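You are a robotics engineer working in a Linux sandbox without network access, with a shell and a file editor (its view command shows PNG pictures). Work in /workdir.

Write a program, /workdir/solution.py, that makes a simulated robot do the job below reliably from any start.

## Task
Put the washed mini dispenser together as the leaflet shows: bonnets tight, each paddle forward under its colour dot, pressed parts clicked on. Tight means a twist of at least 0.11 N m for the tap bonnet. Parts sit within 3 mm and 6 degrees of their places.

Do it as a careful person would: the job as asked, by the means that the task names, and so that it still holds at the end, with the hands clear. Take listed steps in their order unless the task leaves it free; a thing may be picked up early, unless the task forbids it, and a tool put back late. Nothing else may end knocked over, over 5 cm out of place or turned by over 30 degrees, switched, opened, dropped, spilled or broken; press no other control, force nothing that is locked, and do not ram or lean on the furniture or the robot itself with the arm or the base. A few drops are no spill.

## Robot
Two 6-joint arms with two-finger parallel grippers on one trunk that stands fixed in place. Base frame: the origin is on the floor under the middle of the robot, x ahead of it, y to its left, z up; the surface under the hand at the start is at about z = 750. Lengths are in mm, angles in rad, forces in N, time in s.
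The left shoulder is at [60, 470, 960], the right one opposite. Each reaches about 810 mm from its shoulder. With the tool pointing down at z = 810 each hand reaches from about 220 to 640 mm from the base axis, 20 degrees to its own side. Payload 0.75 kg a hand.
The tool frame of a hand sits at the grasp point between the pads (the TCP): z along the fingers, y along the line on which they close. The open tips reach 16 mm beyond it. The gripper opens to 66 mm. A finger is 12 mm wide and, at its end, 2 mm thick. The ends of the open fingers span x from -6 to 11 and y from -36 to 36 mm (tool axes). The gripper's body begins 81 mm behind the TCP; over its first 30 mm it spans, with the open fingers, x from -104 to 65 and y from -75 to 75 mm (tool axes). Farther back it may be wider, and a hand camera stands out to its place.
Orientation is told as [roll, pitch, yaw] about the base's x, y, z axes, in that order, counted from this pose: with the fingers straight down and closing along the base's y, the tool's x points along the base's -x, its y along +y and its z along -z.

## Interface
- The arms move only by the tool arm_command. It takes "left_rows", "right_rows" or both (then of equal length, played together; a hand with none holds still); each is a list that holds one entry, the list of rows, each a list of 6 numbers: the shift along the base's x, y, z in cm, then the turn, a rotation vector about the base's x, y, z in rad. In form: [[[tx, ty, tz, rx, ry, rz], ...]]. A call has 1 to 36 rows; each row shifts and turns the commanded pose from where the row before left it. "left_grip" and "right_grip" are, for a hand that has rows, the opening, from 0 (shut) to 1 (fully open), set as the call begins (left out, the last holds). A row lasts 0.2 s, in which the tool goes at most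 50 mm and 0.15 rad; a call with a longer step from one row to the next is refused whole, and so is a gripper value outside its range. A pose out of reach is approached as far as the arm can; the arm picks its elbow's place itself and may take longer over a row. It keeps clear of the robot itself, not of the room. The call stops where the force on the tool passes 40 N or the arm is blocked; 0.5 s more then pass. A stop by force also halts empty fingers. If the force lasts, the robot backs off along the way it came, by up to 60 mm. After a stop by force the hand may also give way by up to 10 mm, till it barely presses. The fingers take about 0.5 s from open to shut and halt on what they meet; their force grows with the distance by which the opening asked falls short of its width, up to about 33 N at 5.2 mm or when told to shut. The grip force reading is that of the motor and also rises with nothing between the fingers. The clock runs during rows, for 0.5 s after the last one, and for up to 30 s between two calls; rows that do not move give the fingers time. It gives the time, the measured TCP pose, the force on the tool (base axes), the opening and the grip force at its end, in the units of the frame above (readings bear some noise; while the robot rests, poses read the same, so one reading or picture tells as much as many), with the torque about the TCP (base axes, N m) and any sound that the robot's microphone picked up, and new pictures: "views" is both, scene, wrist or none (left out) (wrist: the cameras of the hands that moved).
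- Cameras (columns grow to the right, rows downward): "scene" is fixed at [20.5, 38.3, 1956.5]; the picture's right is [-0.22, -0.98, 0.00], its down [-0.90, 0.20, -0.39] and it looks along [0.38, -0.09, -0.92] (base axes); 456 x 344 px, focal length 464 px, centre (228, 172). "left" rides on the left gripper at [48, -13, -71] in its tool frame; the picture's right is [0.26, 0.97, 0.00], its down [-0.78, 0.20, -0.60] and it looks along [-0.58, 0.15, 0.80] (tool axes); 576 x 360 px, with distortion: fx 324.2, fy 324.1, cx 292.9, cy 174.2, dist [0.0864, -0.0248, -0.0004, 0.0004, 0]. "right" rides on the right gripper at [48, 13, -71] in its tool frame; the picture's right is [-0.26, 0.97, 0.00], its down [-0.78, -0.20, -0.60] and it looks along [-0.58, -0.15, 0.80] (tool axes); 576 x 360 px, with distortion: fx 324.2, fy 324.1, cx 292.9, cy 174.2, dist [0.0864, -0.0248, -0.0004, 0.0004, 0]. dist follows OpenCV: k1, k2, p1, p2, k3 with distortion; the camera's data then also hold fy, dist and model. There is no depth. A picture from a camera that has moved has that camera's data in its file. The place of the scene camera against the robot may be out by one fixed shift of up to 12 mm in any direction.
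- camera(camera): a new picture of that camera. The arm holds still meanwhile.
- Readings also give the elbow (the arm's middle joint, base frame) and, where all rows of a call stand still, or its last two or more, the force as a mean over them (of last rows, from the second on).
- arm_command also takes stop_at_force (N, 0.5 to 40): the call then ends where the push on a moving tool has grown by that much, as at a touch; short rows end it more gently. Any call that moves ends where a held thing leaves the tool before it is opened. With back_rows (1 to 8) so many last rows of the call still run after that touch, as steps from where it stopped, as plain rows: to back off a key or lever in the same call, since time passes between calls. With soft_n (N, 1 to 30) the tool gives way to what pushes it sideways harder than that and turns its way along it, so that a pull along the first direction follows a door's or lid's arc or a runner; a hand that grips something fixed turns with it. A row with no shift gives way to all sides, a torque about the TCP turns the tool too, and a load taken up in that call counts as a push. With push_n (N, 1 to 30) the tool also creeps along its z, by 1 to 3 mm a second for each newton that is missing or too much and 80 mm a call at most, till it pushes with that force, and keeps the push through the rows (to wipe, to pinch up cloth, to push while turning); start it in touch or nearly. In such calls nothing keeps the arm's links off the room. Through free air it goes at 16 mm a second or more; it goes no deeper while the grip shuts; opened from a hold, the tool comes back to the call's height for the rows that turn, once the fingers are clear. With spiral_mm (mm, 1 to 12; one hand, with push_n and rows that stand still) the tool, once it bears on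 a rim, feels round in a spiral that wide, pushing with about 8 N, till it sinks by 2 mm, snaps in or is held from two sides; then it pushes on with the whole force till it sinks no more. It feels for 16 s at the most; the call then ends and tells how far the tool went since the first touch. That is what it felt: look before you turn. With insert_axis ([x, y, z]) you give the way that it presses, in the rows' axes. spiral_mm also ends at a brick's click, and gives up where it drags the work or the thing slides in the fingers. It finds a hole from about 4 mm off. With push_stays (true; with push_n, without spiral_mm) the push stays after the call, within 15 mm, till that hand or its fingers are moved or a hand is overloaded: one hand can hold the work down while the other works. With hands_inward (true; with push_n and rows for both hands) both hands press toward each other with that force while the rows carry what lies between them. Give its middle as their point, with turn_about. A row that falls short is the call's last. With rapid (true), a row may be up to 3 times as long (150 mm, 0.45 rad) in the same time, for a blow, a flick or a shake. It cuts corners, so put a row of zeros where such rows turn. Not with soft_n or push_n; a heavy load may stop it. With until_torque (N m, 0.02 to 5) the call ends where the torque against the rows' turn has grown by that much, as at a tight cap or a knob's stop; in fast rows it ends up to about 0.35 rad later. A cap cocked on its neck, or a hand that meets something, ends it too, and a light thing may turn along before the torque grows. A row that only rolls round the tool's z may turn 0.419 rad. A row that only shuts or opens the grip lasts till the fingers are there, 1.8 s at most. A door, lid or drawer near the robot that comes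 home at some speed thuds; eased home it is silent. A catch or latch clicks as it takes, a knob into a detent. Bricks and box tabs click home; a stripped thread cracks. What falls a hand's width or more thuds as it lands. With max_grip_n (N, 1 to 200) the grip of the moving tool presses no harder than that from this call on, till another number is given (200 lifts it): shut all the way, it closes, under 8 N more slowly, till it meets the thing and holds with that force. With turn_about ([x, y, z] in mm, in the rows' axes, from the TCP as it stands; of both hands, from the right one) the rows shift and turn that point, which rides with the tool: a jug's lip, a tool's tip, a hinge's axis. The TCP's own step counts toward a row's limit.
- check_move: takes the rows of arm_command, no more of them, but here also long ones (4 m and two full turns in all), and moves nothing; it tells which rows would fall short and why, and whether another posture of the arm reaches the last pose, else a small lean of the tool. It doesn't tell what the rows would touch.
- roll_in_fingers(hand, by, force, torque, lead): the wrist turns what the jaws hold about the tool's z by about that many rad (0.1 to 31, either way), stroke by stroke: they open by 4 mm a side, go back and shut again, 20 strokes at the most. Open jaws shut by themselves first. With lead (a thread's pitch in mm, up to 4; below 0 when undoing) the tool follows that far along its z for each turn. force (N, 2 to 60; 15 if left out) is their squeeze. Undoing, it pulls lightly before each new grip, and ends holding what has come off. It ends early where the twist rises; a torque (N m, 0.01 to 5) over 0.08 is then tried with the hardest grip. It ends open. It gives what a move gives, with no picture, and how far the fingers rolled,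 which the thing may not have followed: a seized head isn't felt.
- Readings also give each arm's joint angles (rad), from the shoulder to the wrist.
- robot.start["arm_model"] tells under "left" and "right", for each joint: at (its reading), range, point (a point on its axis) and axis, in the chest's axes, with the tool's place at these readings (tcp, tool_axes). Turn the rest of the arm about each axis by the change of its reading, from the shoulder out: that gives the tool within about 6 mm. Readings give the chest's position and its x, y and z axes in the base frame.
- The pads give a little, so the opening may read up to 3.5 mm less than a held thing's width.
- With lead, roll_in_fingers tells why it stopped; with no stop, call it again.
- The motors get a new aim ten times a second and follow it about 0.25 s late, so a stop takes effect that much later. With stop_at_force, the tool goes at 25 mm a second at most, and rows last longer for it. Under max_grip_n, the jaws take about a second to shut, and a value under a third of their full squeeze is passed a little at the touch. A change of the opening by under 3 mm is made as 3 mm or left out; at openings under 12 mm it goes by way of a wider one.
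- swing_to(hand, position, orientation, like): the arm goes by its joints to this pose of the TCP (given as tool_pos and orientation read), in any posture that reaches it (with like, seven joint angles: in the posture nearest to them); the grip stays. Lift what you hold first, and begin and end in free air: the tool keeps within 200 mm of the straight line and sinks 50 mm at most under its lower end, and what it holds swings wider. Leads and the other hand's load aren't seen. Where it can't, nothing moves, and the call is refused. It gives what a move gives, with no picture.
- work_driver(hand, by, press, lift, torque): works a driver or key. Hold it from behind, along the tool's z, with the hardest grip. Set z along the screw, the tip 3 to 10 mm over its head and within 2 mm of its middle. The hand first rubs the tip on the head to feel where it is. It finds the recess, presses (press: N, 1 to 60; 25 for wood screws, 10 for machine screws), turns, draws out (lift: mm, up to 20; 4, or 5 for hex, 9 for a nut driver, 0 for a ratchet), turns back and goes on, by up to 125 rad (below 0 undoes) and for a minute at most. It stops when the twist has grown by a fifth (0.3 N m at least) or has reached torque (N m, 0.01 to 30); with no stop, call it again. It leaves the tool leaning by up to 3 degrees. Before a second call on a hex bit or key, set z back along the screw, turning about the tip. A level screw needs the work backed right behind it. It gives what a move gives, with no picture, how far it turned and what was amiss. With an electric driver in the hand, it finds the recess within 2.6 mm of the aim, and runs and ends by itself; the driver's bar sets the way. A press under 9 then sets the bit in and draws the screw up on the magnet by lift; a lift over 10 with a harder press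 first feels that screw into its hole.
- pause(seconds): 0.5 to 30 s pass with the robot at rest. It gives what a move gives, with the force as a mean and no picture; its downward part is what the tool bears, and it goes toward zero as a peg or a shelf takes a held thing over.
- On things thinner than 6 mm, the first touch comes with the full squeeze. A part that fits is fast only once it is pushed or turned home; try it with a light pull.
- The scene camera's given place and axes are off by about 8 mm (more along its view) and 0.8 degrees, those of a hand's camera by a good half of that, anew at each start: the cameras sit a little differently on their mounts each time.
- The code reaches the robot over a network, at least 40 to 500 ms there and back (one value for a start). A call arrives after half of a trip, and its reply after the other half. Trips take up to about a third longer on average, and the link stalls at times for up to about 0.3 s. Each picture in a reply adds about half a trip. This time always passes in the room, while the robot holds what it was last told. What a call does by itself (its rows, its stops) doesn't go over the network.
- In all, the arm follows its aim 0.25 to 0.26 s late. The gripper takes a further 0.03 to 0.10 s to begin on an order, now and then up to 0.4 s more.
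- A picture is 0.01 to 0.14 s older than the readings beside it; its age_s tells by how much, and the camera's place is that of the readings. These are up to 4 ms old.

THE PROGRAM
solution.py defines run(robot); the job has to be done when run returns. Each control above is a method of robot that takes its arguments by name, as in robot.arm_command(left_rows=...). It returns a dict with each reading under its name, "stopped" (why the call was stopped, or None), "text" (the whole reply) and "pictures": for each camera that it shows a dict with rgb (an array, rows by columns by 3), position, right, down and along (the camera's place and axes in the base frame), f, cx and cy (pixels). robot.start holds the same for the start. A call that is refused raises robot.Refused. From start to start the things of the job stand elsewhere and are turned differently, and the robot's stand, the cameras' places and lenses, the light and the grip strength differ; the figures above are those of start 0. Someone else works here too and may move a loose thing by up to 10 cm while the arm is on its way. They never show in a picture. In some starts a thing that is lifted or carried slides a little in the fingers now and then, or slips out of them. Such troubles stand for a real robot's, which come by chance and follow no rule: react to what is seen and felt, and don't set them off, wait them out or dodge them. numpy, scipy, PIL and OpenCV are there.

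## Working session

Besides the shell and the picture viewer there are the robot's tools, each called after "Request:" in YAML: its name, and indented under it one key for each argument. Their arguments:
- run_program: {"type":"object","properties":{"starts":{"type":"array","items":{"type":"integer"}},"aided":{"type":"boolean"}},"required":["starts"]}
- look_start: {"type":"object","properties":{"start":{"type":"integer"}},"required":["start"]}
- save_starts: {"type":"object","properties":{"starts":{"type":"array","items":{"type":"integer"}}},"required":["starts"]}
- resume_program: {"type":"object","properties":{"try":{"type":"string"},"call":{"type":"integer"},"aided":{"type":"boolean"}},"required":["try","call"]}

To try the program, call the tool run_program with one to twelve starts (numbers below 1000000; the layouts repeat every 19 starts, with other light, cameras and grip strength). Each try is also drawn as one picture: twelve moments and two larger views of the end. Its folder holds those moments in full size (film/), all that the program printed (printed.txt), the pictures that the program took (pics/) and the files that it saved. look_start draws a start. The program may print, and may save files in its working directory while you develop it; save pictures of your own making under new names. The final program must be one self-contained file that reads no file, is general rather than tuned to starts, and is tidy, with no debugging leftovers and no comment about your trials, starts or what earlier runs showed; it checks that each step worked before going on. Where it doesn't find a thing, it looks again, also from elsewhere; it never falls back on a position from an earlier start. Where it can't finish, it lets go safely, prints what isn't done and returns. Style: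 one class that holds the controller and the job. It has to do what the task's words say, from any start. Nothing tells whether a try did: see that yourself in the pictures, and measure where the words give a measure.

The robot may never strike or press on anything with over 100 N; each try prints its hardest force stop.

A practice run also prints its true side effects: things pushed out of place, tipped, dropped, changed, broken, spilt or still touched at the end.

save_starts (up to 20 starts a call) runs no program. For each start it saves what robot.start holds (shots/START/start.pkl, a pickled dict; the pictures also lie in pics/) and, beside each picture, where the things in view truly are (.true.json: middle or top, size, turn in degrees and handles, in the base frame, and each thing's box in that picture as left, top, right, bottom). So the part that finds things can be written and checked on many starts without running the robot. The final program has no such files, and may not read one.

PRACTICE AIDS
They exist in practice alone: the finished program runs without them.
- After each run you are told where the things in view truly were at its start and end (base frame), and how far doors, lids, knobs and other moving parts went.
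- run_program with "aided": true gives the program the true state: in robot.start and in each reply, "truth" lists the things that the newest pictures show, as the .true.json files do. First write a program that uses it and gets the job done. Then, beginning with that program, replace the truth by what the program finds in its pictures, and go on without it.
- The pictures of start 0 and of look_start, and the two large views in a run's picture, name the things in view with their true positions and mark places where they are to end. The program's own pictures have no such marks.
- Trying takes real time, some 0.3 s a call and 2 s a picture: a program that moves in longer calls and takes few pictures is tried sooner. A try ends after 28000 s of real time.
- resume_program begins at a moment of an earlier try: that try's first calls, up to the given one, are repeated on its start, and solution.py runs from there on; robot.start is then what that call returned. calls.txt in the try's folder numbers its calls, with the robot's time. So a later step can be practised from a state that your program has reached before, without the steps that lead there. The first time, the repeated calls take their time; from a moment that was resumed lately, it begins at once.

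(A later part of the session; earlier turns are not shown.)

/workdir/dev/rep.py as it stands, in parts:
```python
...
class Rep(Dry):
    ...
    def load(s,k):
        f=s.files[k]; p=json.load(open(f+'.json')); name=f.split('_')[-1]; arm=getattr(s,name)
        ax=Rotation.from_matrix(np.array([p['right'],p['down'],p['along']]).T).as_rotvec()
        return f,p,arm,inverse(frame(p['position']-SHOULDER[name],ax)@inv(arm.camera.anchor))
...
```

View /workdir/tmp/a.png

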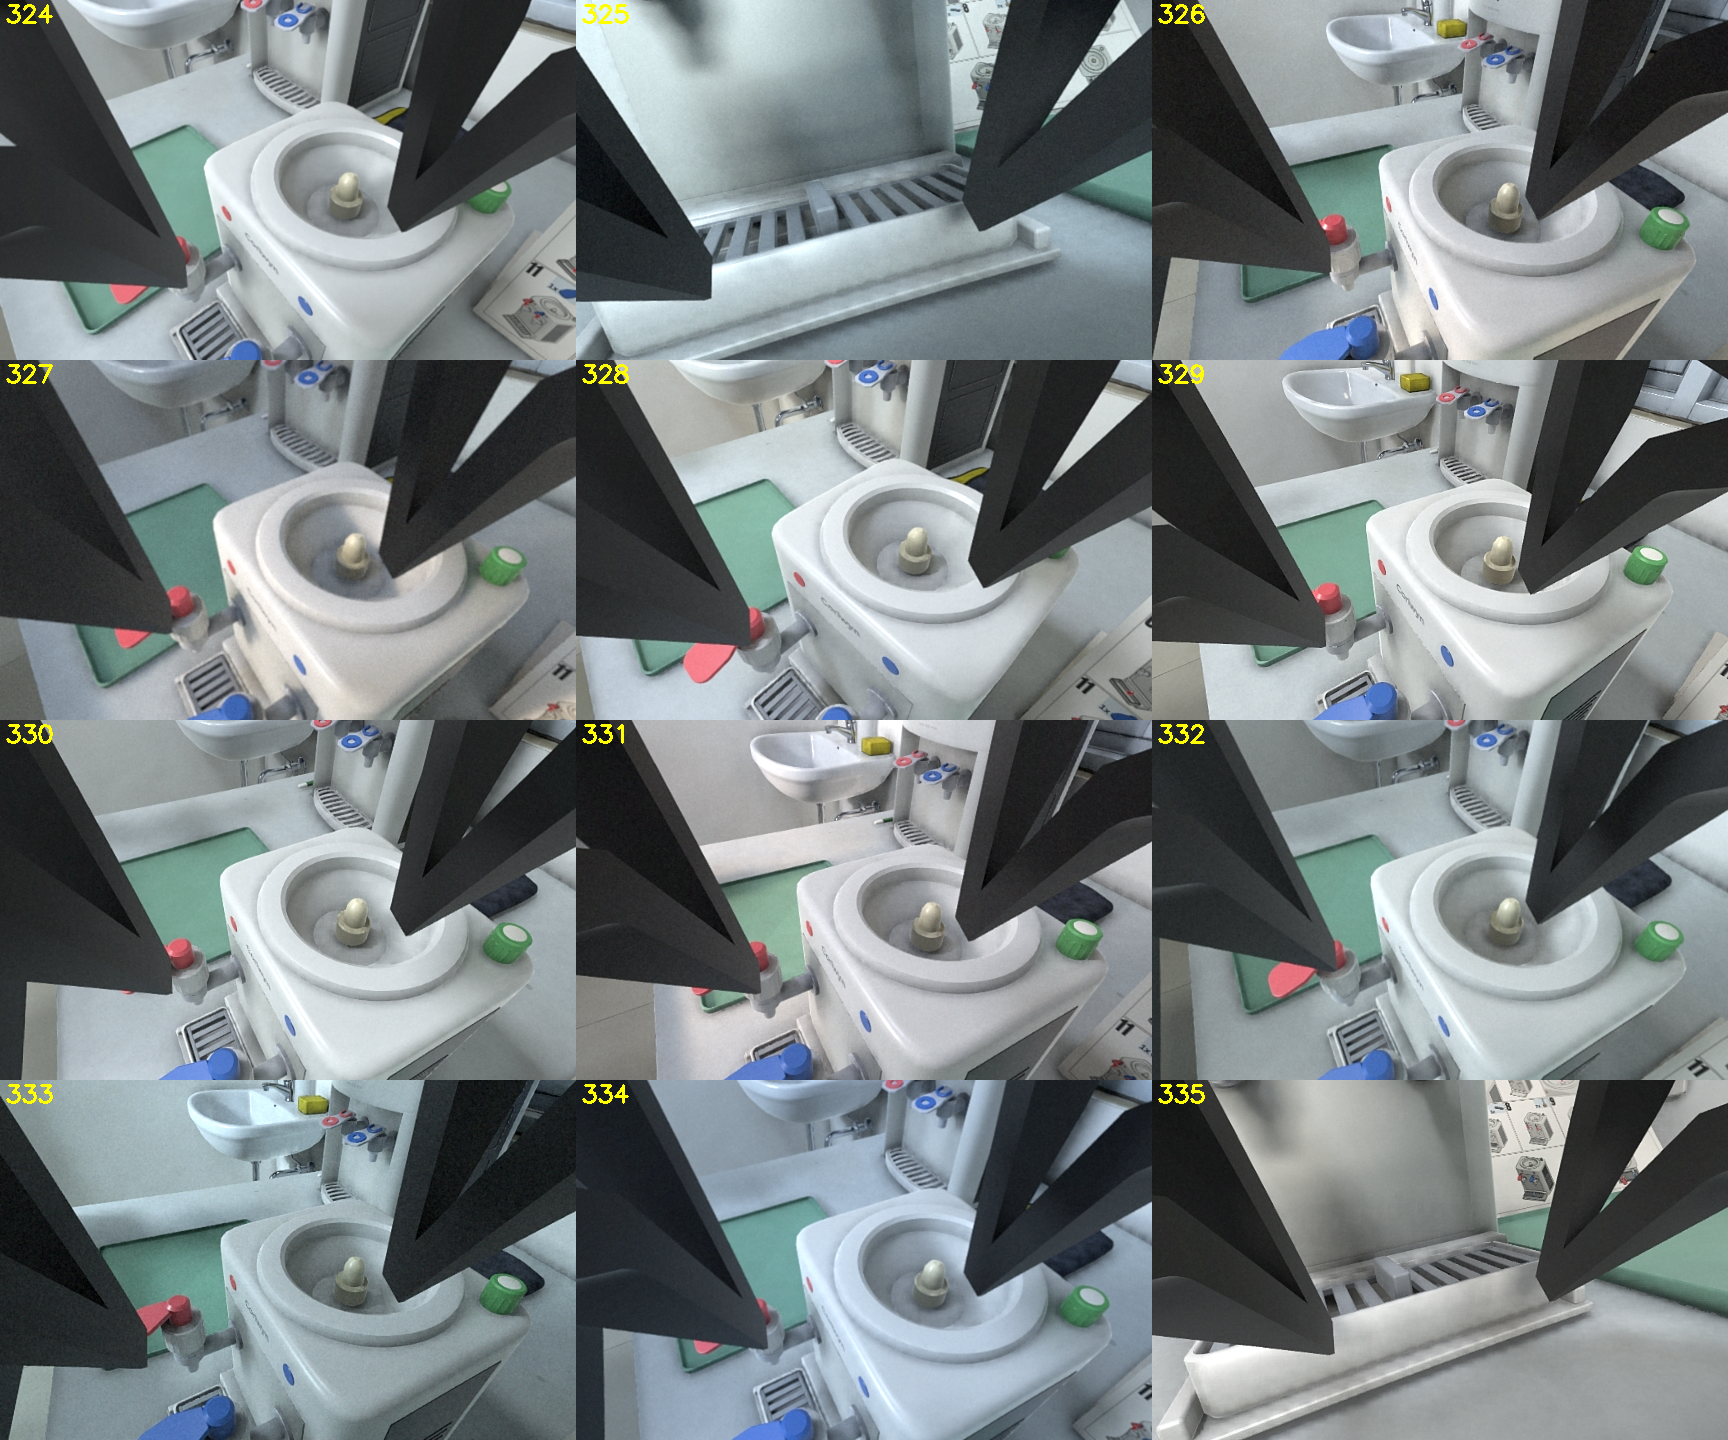

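```bash
cd /workdir; grep -v "arm_command$" runs/045_start327/calls.txt | head -20; for n in $(seq 324 335); do echo -n "$n: "; ls runs/045_start$n/pics | grep png | sed 's/_right.png/r/; s/_left.png/l/; s/_scene.png/s/' | sed -n 14,60p | tr '\n' ' '; echo; done; ls runs/045_start325/pics | grep png | tail -12 | tr '\n' ' '; cat runs/045_start327/pics/$(ls runs/045_start327/pics | grep json | sed -n 40p)
```

```text
324: 031r 036l 038l 041l 043l 046l 049l 054r 058l 066l 075l 079r 086r 089r 092r 103r 113r 117l 124l 132l 136r 144r 146r 150r 156r 160l 166l 174l 178r 185r 188r 191r 204r 207l 214l 221l 225r 232r 235r 238r 246r 249r 255r 257r 260r 271r 278r 
325: 032r 037l 040l 043l 046l 048l 052l 059l 063l 066l 074l 086r 091l 098l 102l 105l 112l 115l 121l 124l 128l 140l 143l 149l 157l 161r 168r 170r 173r 185r 188r 195r 198r 201r 217r 224r 226r 234r 236r 243r 246r 252r 256r 259r 276r 278r 280r 
326: 033r 038l 041l 044l 047l 049l 052l 055l 062l 072l 076r 085r 088r 091r 100r 110r 114l 120l 123l 126l 136l 139l 146l 149l 152l 161l 164l 171l 179l 183r 189r 192r 195r 211r 213r 221r 223r 226r 234r 241r 243r 251r 259r 262r 267r 269r 273r 
327: 032r 037l 039l 042l 045l 047l 051l 057l 066l 070r 078r 081r 084r 097r 107r 111l 118l 126l 130r 138r 140r 144r 150r 154l 161l 169l 173r 175r 177r 185r 187r 191r 203r 206l 213l 220l 224r 231r 234r 237r 255r 268r 280r 292r 294r 300r 303r 
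328: 031r 033r 038l 040l 043l 046l 048l 052l 061l 070l 074r 081r 085r 088r 095r 107r 110r 116r 118r 122r 130r 134l 141l 149l 153r 160r 162r 165r 176r 180l 186l 194l 198r 203r 205r 209r 219r 222r 228r 231r 235r 246r 253r 255r 263r 271r 274r 
329: 033l 036l 039l 041l 046r 057r 060r 062r 067l 073l 081l 086r 094r 097r 100r 108r 119r 123l 130l 138l 143r 151r 153r 157r 164r 168l 175l 183l 187r 193r 195r 199r 211r 214l 220l 228l 232r 234r 237l 245l 252l 256r 262r 264r 268r 281r 284r 
330: 035l 037l 040l 043l 046l 049l 056l 066l 070r 079r 082r 085r 097r 107r 111l 118l 126l 131r 139r 142r 145r 158r 162l 168l 176l 181r 189r 191r 194r 205r 209l 215l 223l 228r 234r 236r 239r 249r 251r 259r 261r 264r 278r 285r 287r 294r 303r 
331: 032r 034r 039l 042l 045l 048l 051l 053l 056l 059l 061l 064l 066l 069l 073r 085r 087r 090r 094l 096l 098l 101l 108l 116l 121r 129r 132r 135r 146r 155r 159l 165l 173l 178r 185r 187r 191r 202r 205l 213l 215l 218l 228l 230l 237l 245l 249r 
332: 032r 037l 039l 042l 045l 048l 051l 054l 061l 071l 075r 084r 087r 090r 103r 113r 117l 123l 131l 135r 142r 144r 148r 154r 158l 163l 171l 176r 184r 186r 189r 199r 203l 210l 218l 223r 228r 230r 233r 243r 245r 252r 254r 257r 267r 272r 275r 
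333: 033l 036l 039l 041l 044l 047l 056l 059l 062l 074l 088r 092l 099l 102l 105l 112l 116l 124l 126l 130l 140l 142l 149l 157l 161r 169r 171r 174r 189r 191r 198r 201r 204r 216r 221r 224r 230r 238r 240r 245r 249r 252r 262r 264r 267r 269r 276r 
334: 032r 037l 039l 042l 045l 047l 051l 060l 069l 075r 082r 085r 088r 095r 105r 110l 117l 126l 133r 140r 143r 146r 153r 156l 164l 172l 177r 182r 185r 188r 197r 200l 208l 215l 219r 225r 227r 230r 246r 248r 256r 258r 261r 269r 274r 277r 284r 
335: 032r 037l 039l 042l 045l 048l 053r 064r 067r 069r 073l 079l 088l 093r 100r 103r 106r 117r 127r 131l 136l 144l 148r 155r 157r 160r 170r 174l 180l 188l 193r 199r 201r 205r 213r 217l 224l 232l 238r 240r 243l 250l 259l 262r 270r 272r 275r 
622_left.png 624_left.png 627_left.png 636_left.png 639_right.png 645_right.png 647_right.png 651_right.png 660_right.png 662_right.png 664_right.png 669_right.png {"position": [276.9, 17.4, 857.5], "right": [0.7039, 0.6936, 0.1527], "down": [0.1653, -0.3691, 0.9146], "along": [0.6907, -0.6186, -0.3745], "f": 324.2, "cx": 292.9, "cy": 174.2, "fy": 324.1, "dist": [0.0864, -0.0248, -0.0004, 0.0004, 0], "model": "radial", "age_s": 0.017}
```

View /workdir/runs/045_start327/film.png

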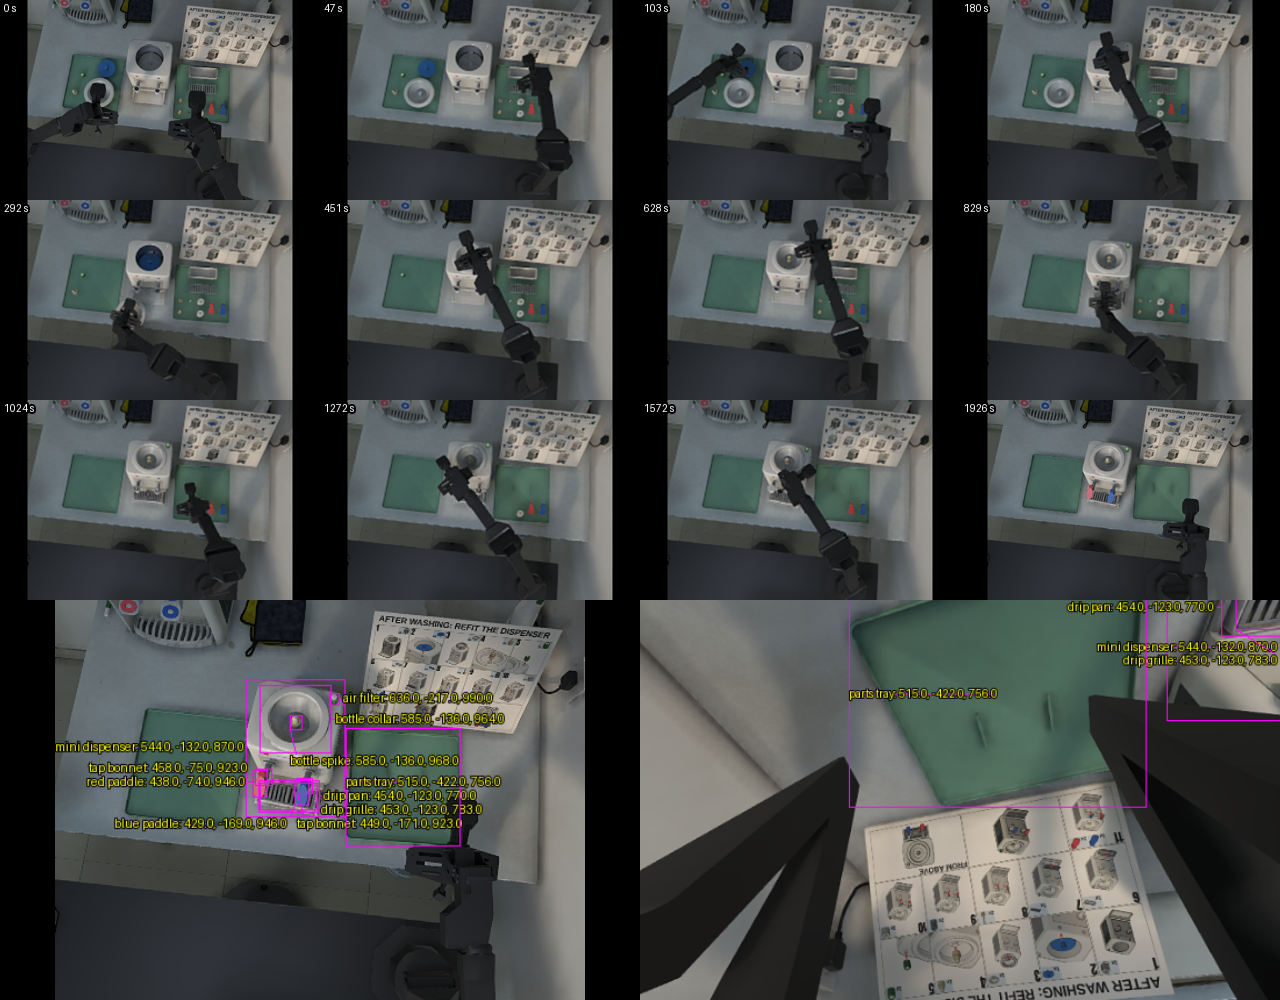

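```bash
cd /workdir; python3 - <<'EOF'
import glob,cv2,numpy as np,json
ims=[]
def show(f,t):
    im=cv2.imread(f)[::-1,::-1].astype(np.float32); im=np.uint8(255*np.clip(im/np.percentile(im,99.7),0,1)**.85).copy()
    cv2.putText(im,t,(5,22),0,.8,(0,255,255),2); return cv2.resize(im,(432,270),interpolation=cv2.INTER_AREA)
for n in range(324,336):
    best=None
    for f in sorted(glob.glob(f'runs/045_start{n}/pics/*_right.png')):
        k=int(f.split('/')[-1][:3]); c=json.load(open(f[:-3]+'json'))
        if k>200 or k<50 or c['position'][2]<980: continue
        im=cv2.imread(f).astype(float)+8
        blue=((im[...,0]/im[...,2]>1.9)&(im[...,0]>45)).mean()
        if blue>0.04 and (best is None or k-best[0]<25): best=(k,f)
    ims.append(show(best[1],f'{n} {best[0]}') if best else np.zeros((270,432,3),np.uint8))
for k in (660,662,664): ims.append(show(f'runs/045_start325/pics/{k}_right.png',f'325 {k}'))
ims.append(show(sorted(glob.glob('runs/045_start335/pics/*_right.png'))[-3],'335'))
cv2.imwrite('tmp/a.png',np.vstack([np.hstack(ims[i:i+4]) for i in range(0,16,4)]))
EOF
```

```text
(no output)
```

View /workdir/tmp/a.png

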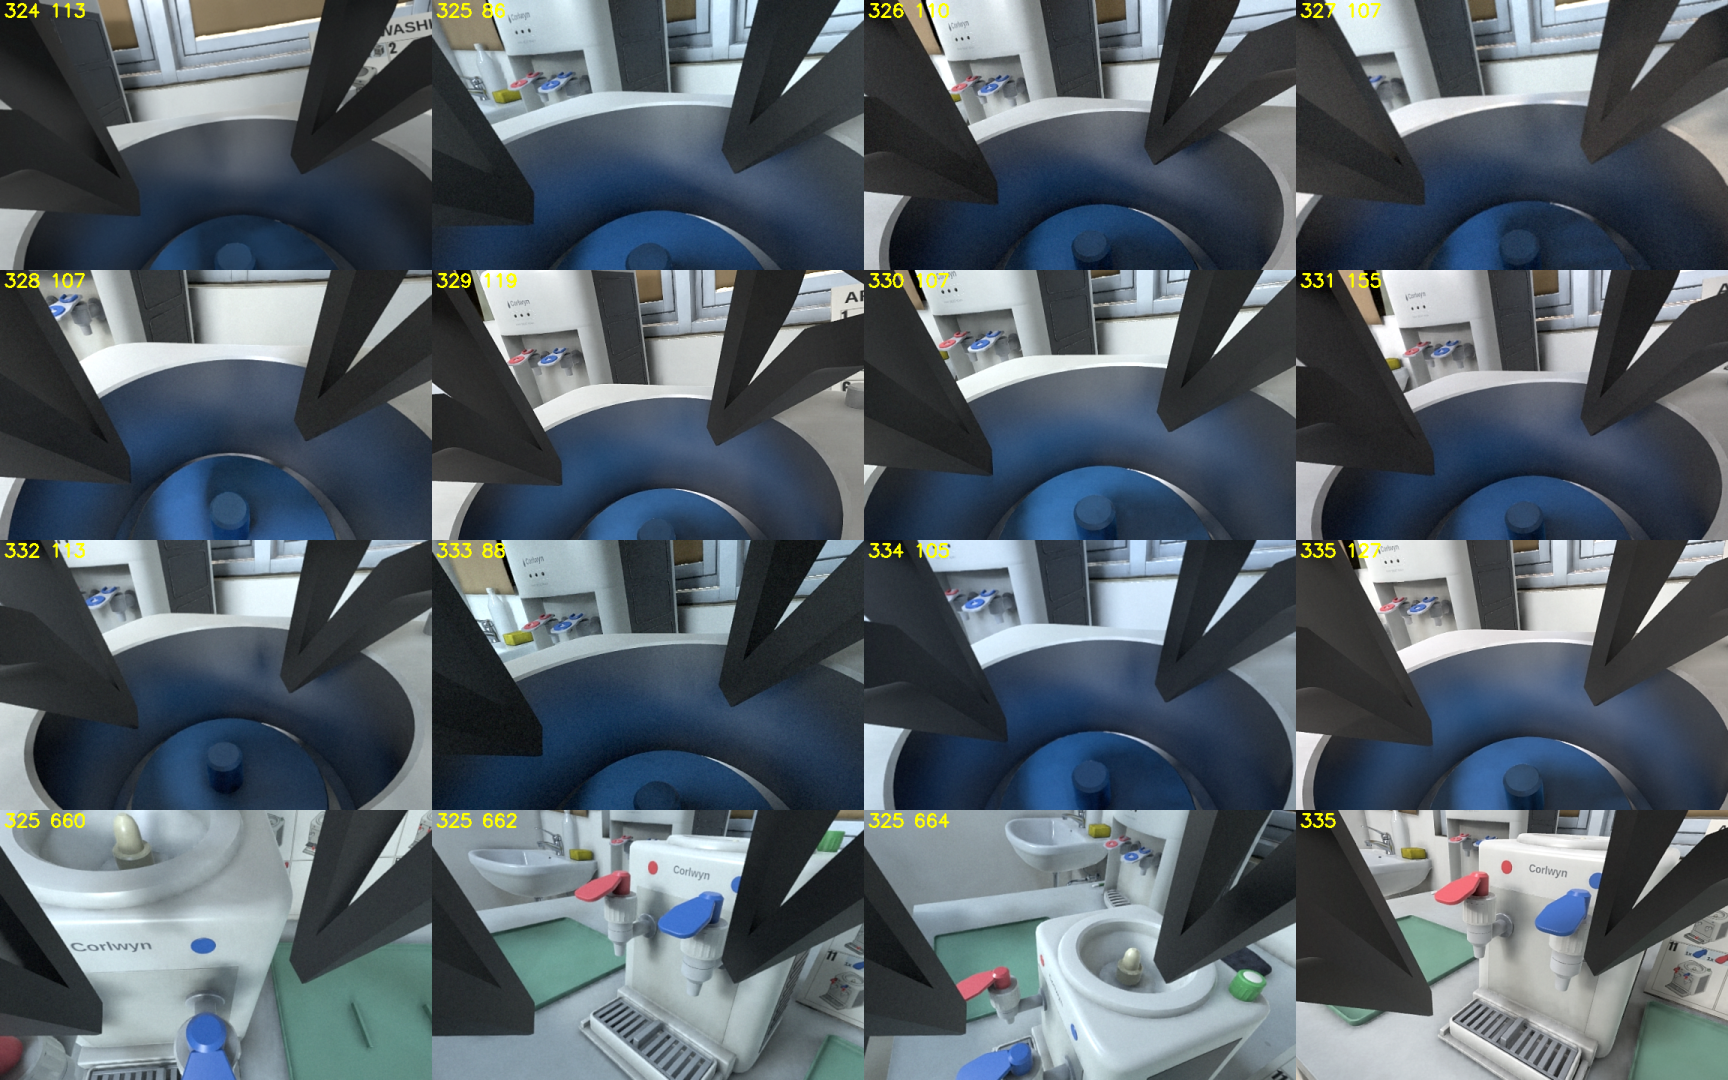

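```bash
cd /workdir; python3 - <<'EOF'
import glob,cv2,numpy as np
fs=[f for f in sorted(glob.glob('runs/045_start335/pics/*.png'),key=lambda f:int(f.split('/')[-1].split('_')[0])) if 'scene' not in f]
fs=[f for f in fs if int(f.split('/')[-1].split('_')[0])>200]
ims=[]
for f in fs:
    im=cv2.imread(f)[::-1,::-1].astype(np.float32); im=np.uint8(255*np.clip(im/np.percentile(im,99.7),0,1)**.85).copy()
    im=cv2.resize(im,(160,100),interpolation=cv2.INTER_AREA); cv2.putText(im,f.split('/')[-1][:5],(2,12),0,.45,(0,255,255),1); ims.append(im)
c=12
while len(ims)%c: ims.append(ims[0]*0)
cv2.imwrite('tmp/a.png',np.vstack([np.hstack(ims[i:i+c]) for i in range(0,len(ims),c)])); print(len(fs))
EOF
cmp solution.py final_r045.py && cmp solution.py runs/045_start335/solution.py && echo same; sed -n 1,30p solution.py; tail -22 solution.py; grep -n "^class \|open(\|pickle\|print(" solution.py; grep -n -i "start [0-9]\|trial\|earlier\|debug\|todo\|practice" solution.py
```

```text
141
same
"""Puts the washed mini dispenser together as its leaflet shows.

Lengths are in mm, angles in rad, forces in N. A pose is a 4 x 4 matrix; a step between two poses is a shift
and a rotation vector. The hand cameras match the outlines of simple models of all things. One Kalman filter
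holds where the things are, how they sit in the fingers, and how far the arms and cameras are from their readings.
"""
from itertools import product
from types import SimpleNamespace as Record

import cv2
import numpy as np
from numpy.linalg import inv, norm
from scipy.sparse.csgraph import dijkstra
from scipy.spatial import cKDTree
from scipy.spatial.transform import Rotation

DEG = np.pi / 180
UP = np.array([0.0, 0.0, 1.0])
TABLE = 750.0
TRAY_FLOOR = 754.0


# ---------------------------------------------------------------- poses and kinematics

SHOULDER = {"left": np.array([60.0, 470.0, 960.0]), "right": np.array([60.0, -470.0, 960.0])}
UPPER_ARM, ELBOW_SET, FOREARM, HAND = np.hypot(60, 300), np.arctan2(60, 300), 300.0, 200.0
JOINT_LOW = np.array([-2.9, -1.7, 0.42, -2.9, 0.3, -2.95])
JOINT_HIGH = np.array([2.9, 1.17, 2.9, 2.9, 2.15, 2.95])
WORK_LOW, WORK_HIGH = np.array([[-2.8, -1.6, 0.53, -0.95, 0.42, -2.6], [2.8, 1.15, 2.8, 0.95, 2.13, 2.6]])  # for fine work
WORK_MORE = np.array([0, 0.005, 0.01, 0.08, 0.035, 0.1])
        return all(self.fit(seat) for seat in self.steps if seat.part and seat.name in PLAY)

    def do_step(self, seat):
        """One step of the leaflet. The dispenser goes back before the pan goes in."""
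        if seat.name == "pan":
            self.slide_back()
        return self.fit(seat) and (seat.name not in ("grille", "blue paddle") or self.recheck())

    def work(self):
        """Does the job, takes the hands away, and gives the steps that aren't done."""
        if self.get_bearings():
            self.draw_near()
            all(self.do_step(seat) for seat in self.steps)
        for arm in (self.right, self.left):
            self.free_hand(arm)
            self.park(arm)
        return [seat for seat in self.steps if not seat.part]


def run(robot):
    undone = Assembler(robot).work()
    print("Not done: " + ", ".join(seat.name for seat in undone) if undone else "The dispenser is put together.")
549:class Assembler:
1767:    print("Not done: " + ", ".join(seat.name for seat in undone) if undone else "The dispenser is put together.")
```

View /workdir/tmp/a.png

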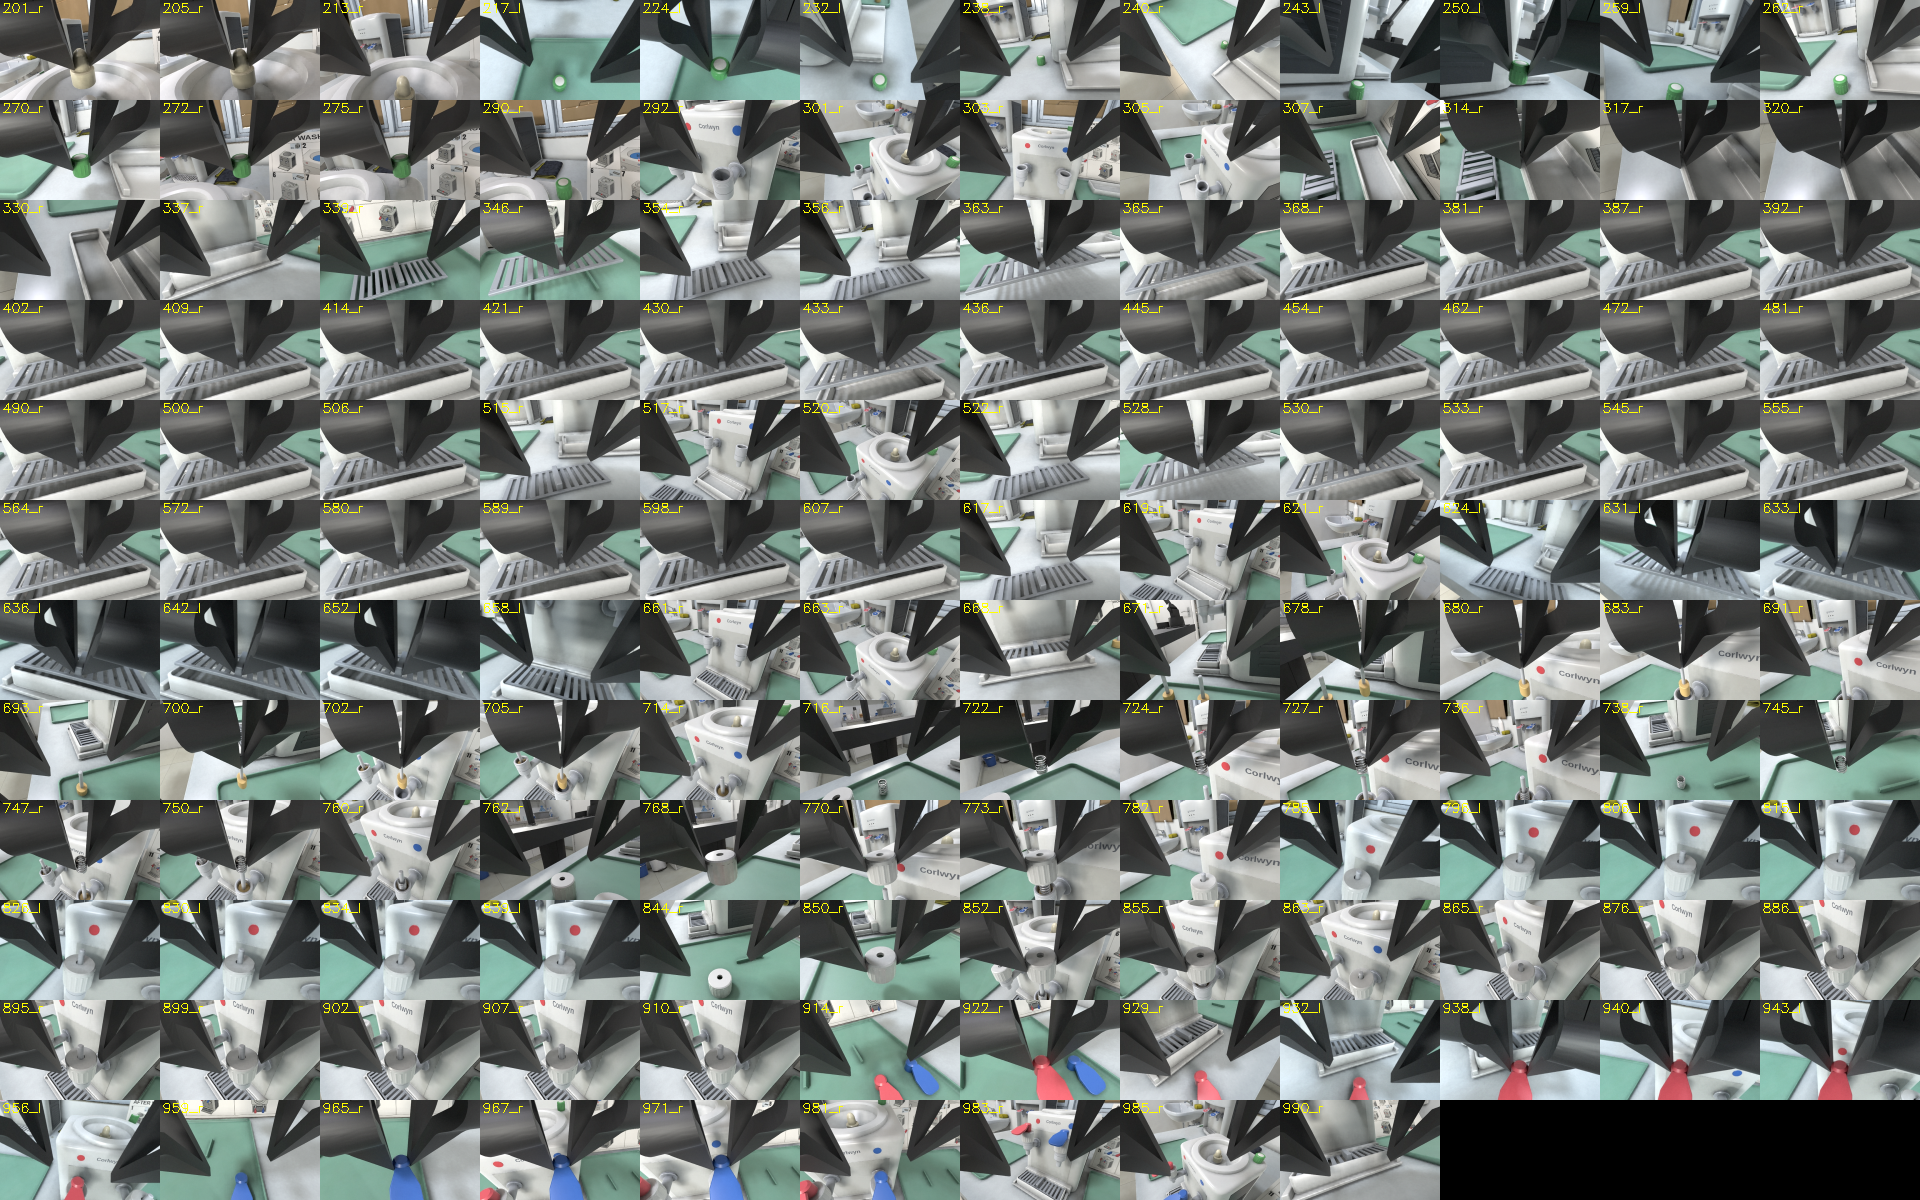

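```bash
cd /workdir; python3 - <<'EOF'
import glob,json,numpy as np
for n in range(324,336):
    fs=sorted((f for f in glob.glob(f'runs/045_start{n}/pics/*.json') if 'scene' not in f),key=lambda f:int(f.split('/')[-1].split('_')[0]))
    P=[(int(f.split('/')[-1].split('_')[0]),np.array(json.load(open(f))['position'])) for f in fs]
    print(n,len(P),[b[0] for a,b in zip(P,P[1:]) if np.linalg.norm(a[1]-b[1])<12 and b[1][2]<930 and b[0]>100])
import cv2
fs=[f for f in sorted(glob.glob('runs/045_start332/pics/*.png'),key=lambda f:int(f.split('/')[-1].split('_')[0])) if 'scene' not in f and int(f.split('/')[-1].split('_')[0])>110]
ims=[]
for f in fs:
    im=cv2.imread(f)[::-1,::-1].astype(np.float32); im=np.uint8(255*np.clip(im/np.percentile(im,99.7),0,1)**.85).copy()
    im=cv2.resize(im,(160,100),interpolation=cv2.INTER_AREA); cv2.putText(im,f.split('/')[-1][:5],(2,12),0,.45,(0,255,255),1); ims.append(im)
while len(ims)%12: ims.append(ims[0]*0)
cv2.imwrite('tmp/a.png',np.vstack([np.hstack(ims[i:i+12]) for i in range(0,len(ims),12)]))
EOF
```

```text
324 142 [318, 326, 333, 339, 349, 396, 418, 580]
325 135 [168, 195, 234, 236, 243, 362, 364, 371, 488]
326 124 [171, 189, 494, 596, 620]
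327 137 [300, 396, 445, 472, 565, 650, 678]
328 123 [203, 296, 605]
329 147 [245, 324, 693]
330 127 [259, 311, 595, 612, 638]
331 145 [237, 301, 403, 645]
332 161 [123, 163, 252, 314, 323, 331, 366, 372, 379, 386, 391, 399, 432, 483]
333 147 [169, 548, 550, 557, 568, 576, 606, 609, 622, 624, 630, 637, 639, 654, 665, 696]
334 130 [164, 256, 284, 300, 382, 429]
335 185 [180, 224, 346, 381, 387, 392, 402, 409, 414, 421, 430, 445, 454, 462, 472, 481, 490, 500, 506, 545, 555, 564, 572, 580, 589, 598, 607, 642, 652, 700, 965]
```

View /workdir/tmp/a.png

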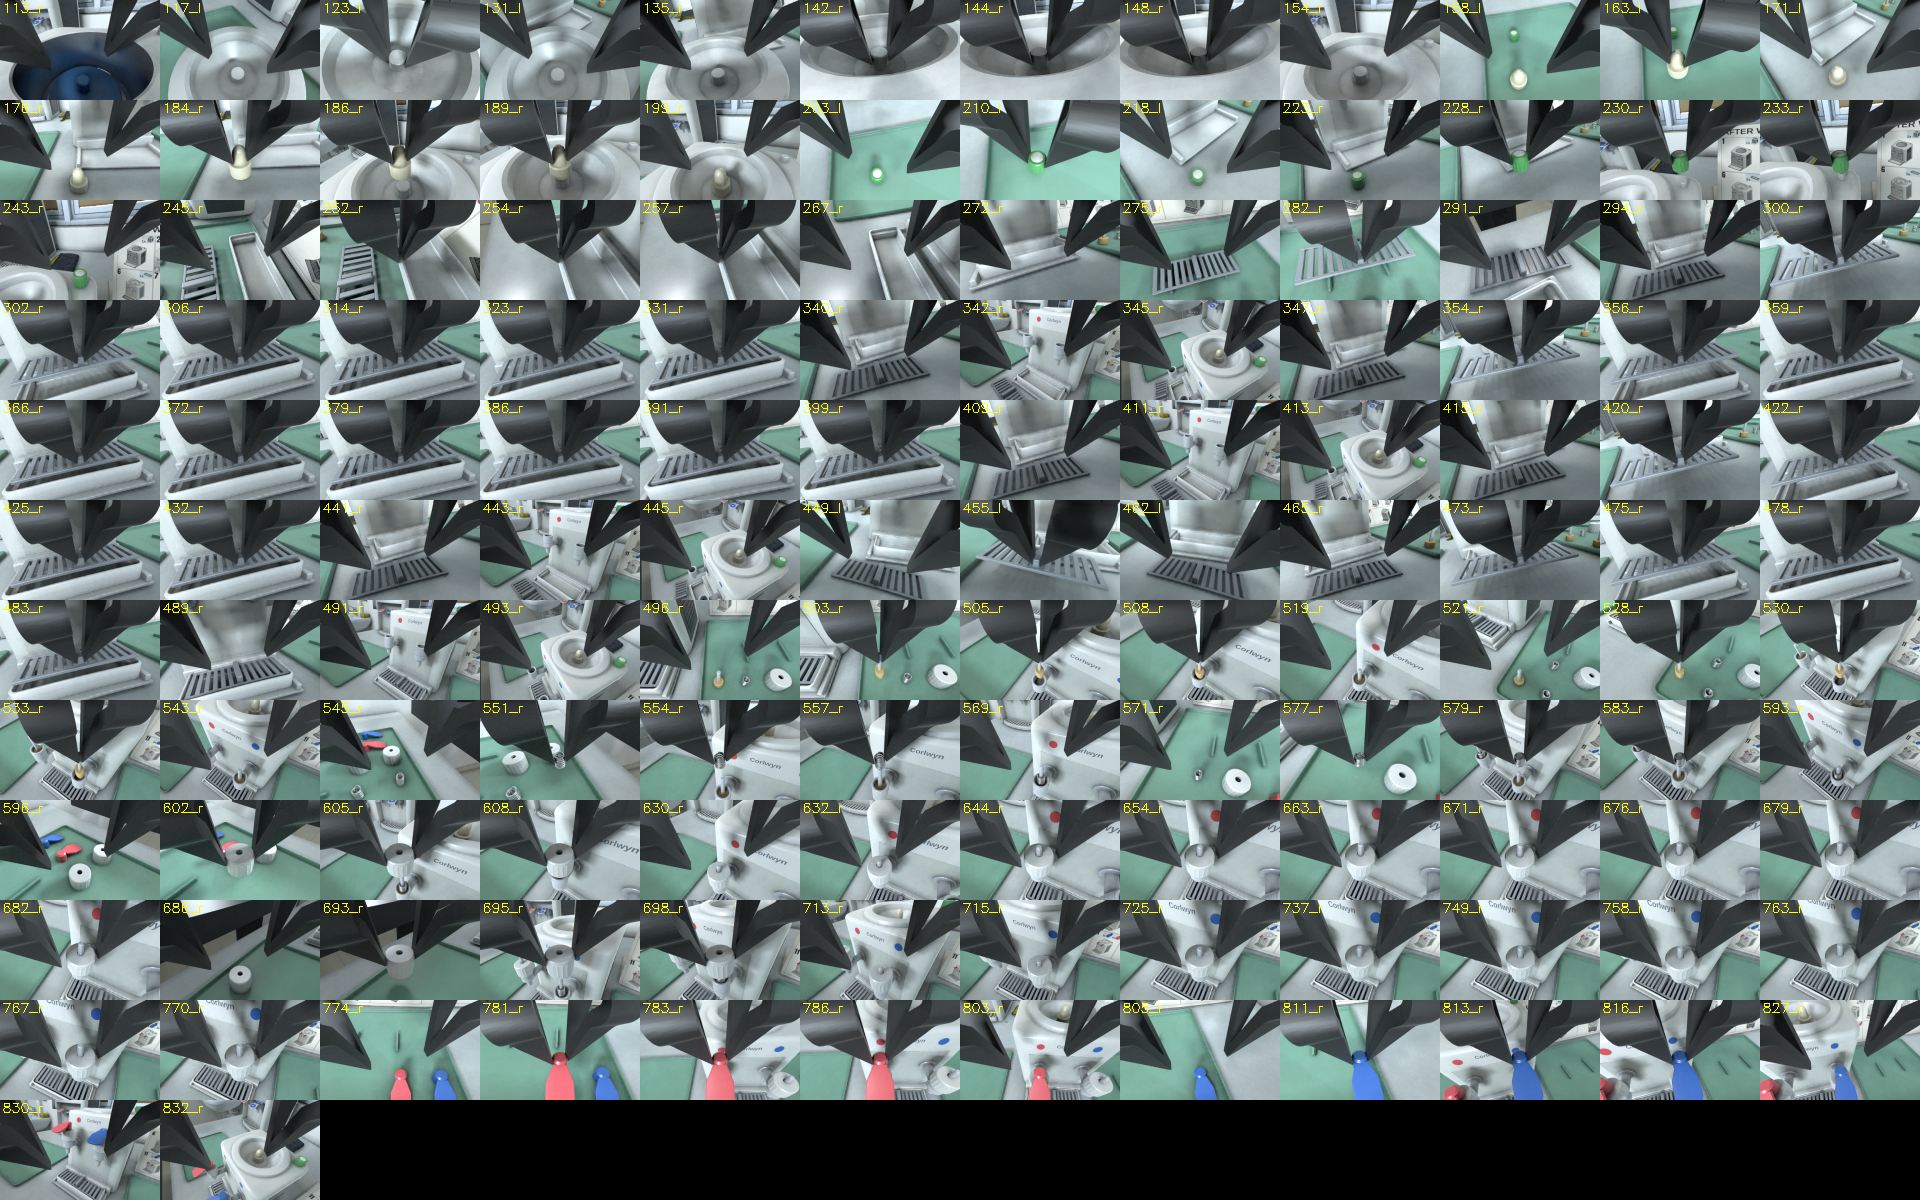

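```bash
cd /workdir; python3 - <<'EOF'
import glob,cv2,numpy as np
ims=[]
for n,a,b in ((333,500,720),(325,85,260),(325,340,400),(327,200,320)):
    num=lambda f:int(f.split('/')[-1].split('_')[0])
    for f in sorted(glob.glob(f'runs/045_start{n}/pics/*.png'),key=num):
        if 'scene' in f or not a<=num(f)<=b: continue
        im=cv2.imread(f)[::-1,::-1].astype(np.float32); im=np.uint8(255*np.clip(im/np.percentile(im,99.7),0,1)**.85).copy()
        im=cv2.resize(im,(192,120),interpolation=cv2.INTER_AREA); cv2.putText(im,f"{n} "+f.split('/')[-1][:5],(2,12),0,.45,(0,255,255),1); ims.append(im)
    while len(ims)%10: ims.append(ims[0]*0)
cv2.imwrite('tmp/a.png',np.vstack([np.hstack(ims[i:i+10]) for i in range(0,len(ims),10)]))
EOF
```

```text
(no output)
```

View /workdir/tmp/a.png

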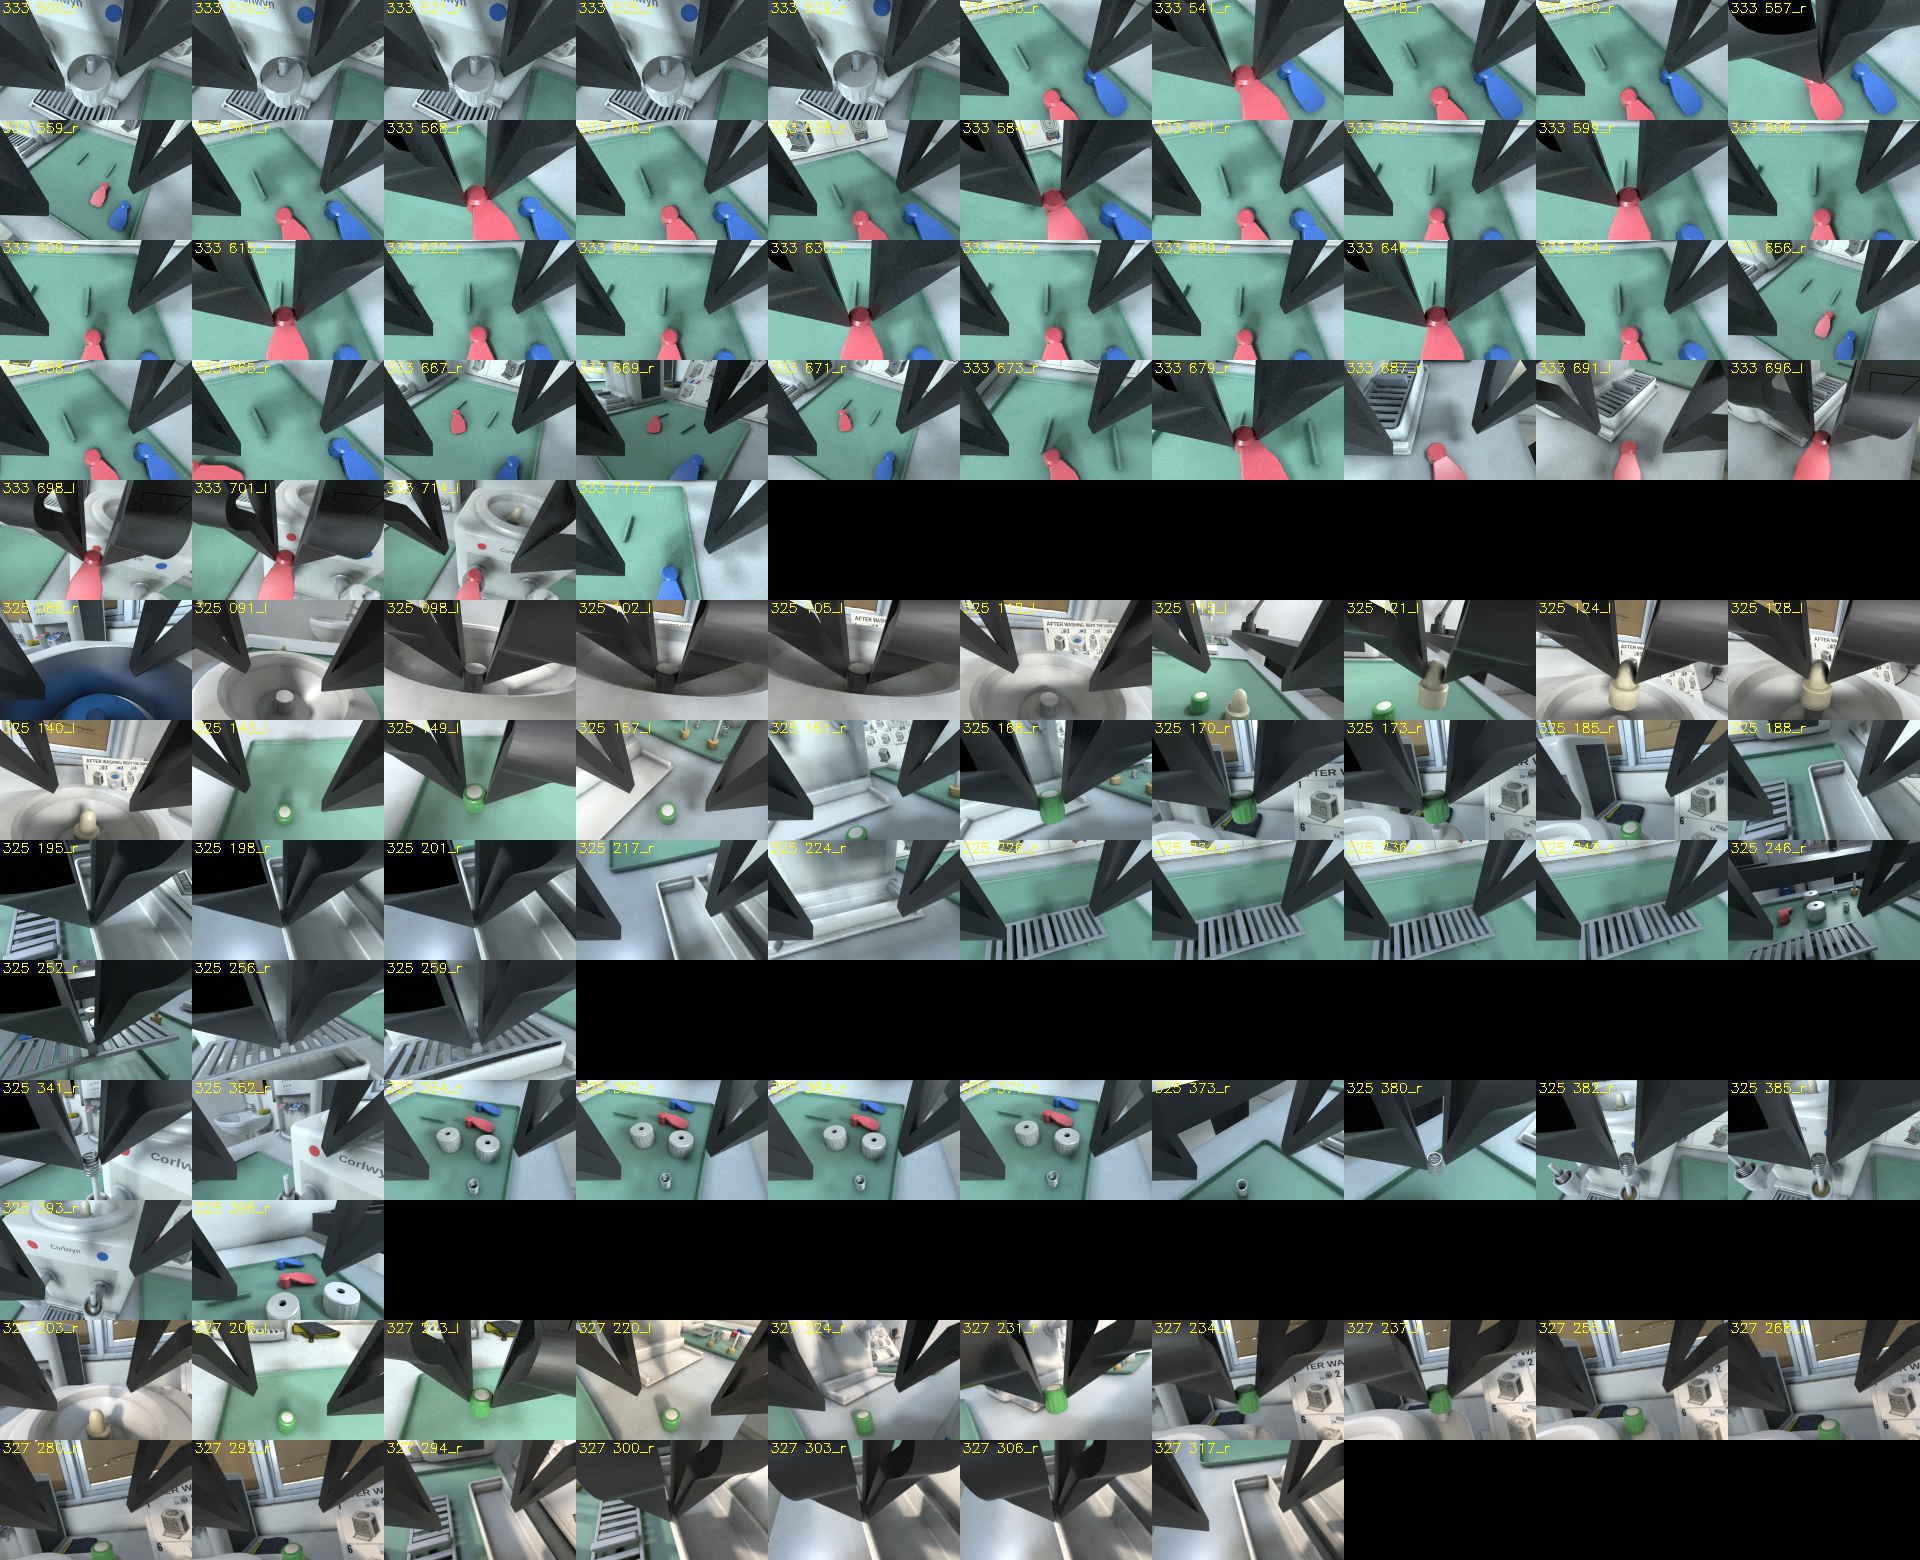

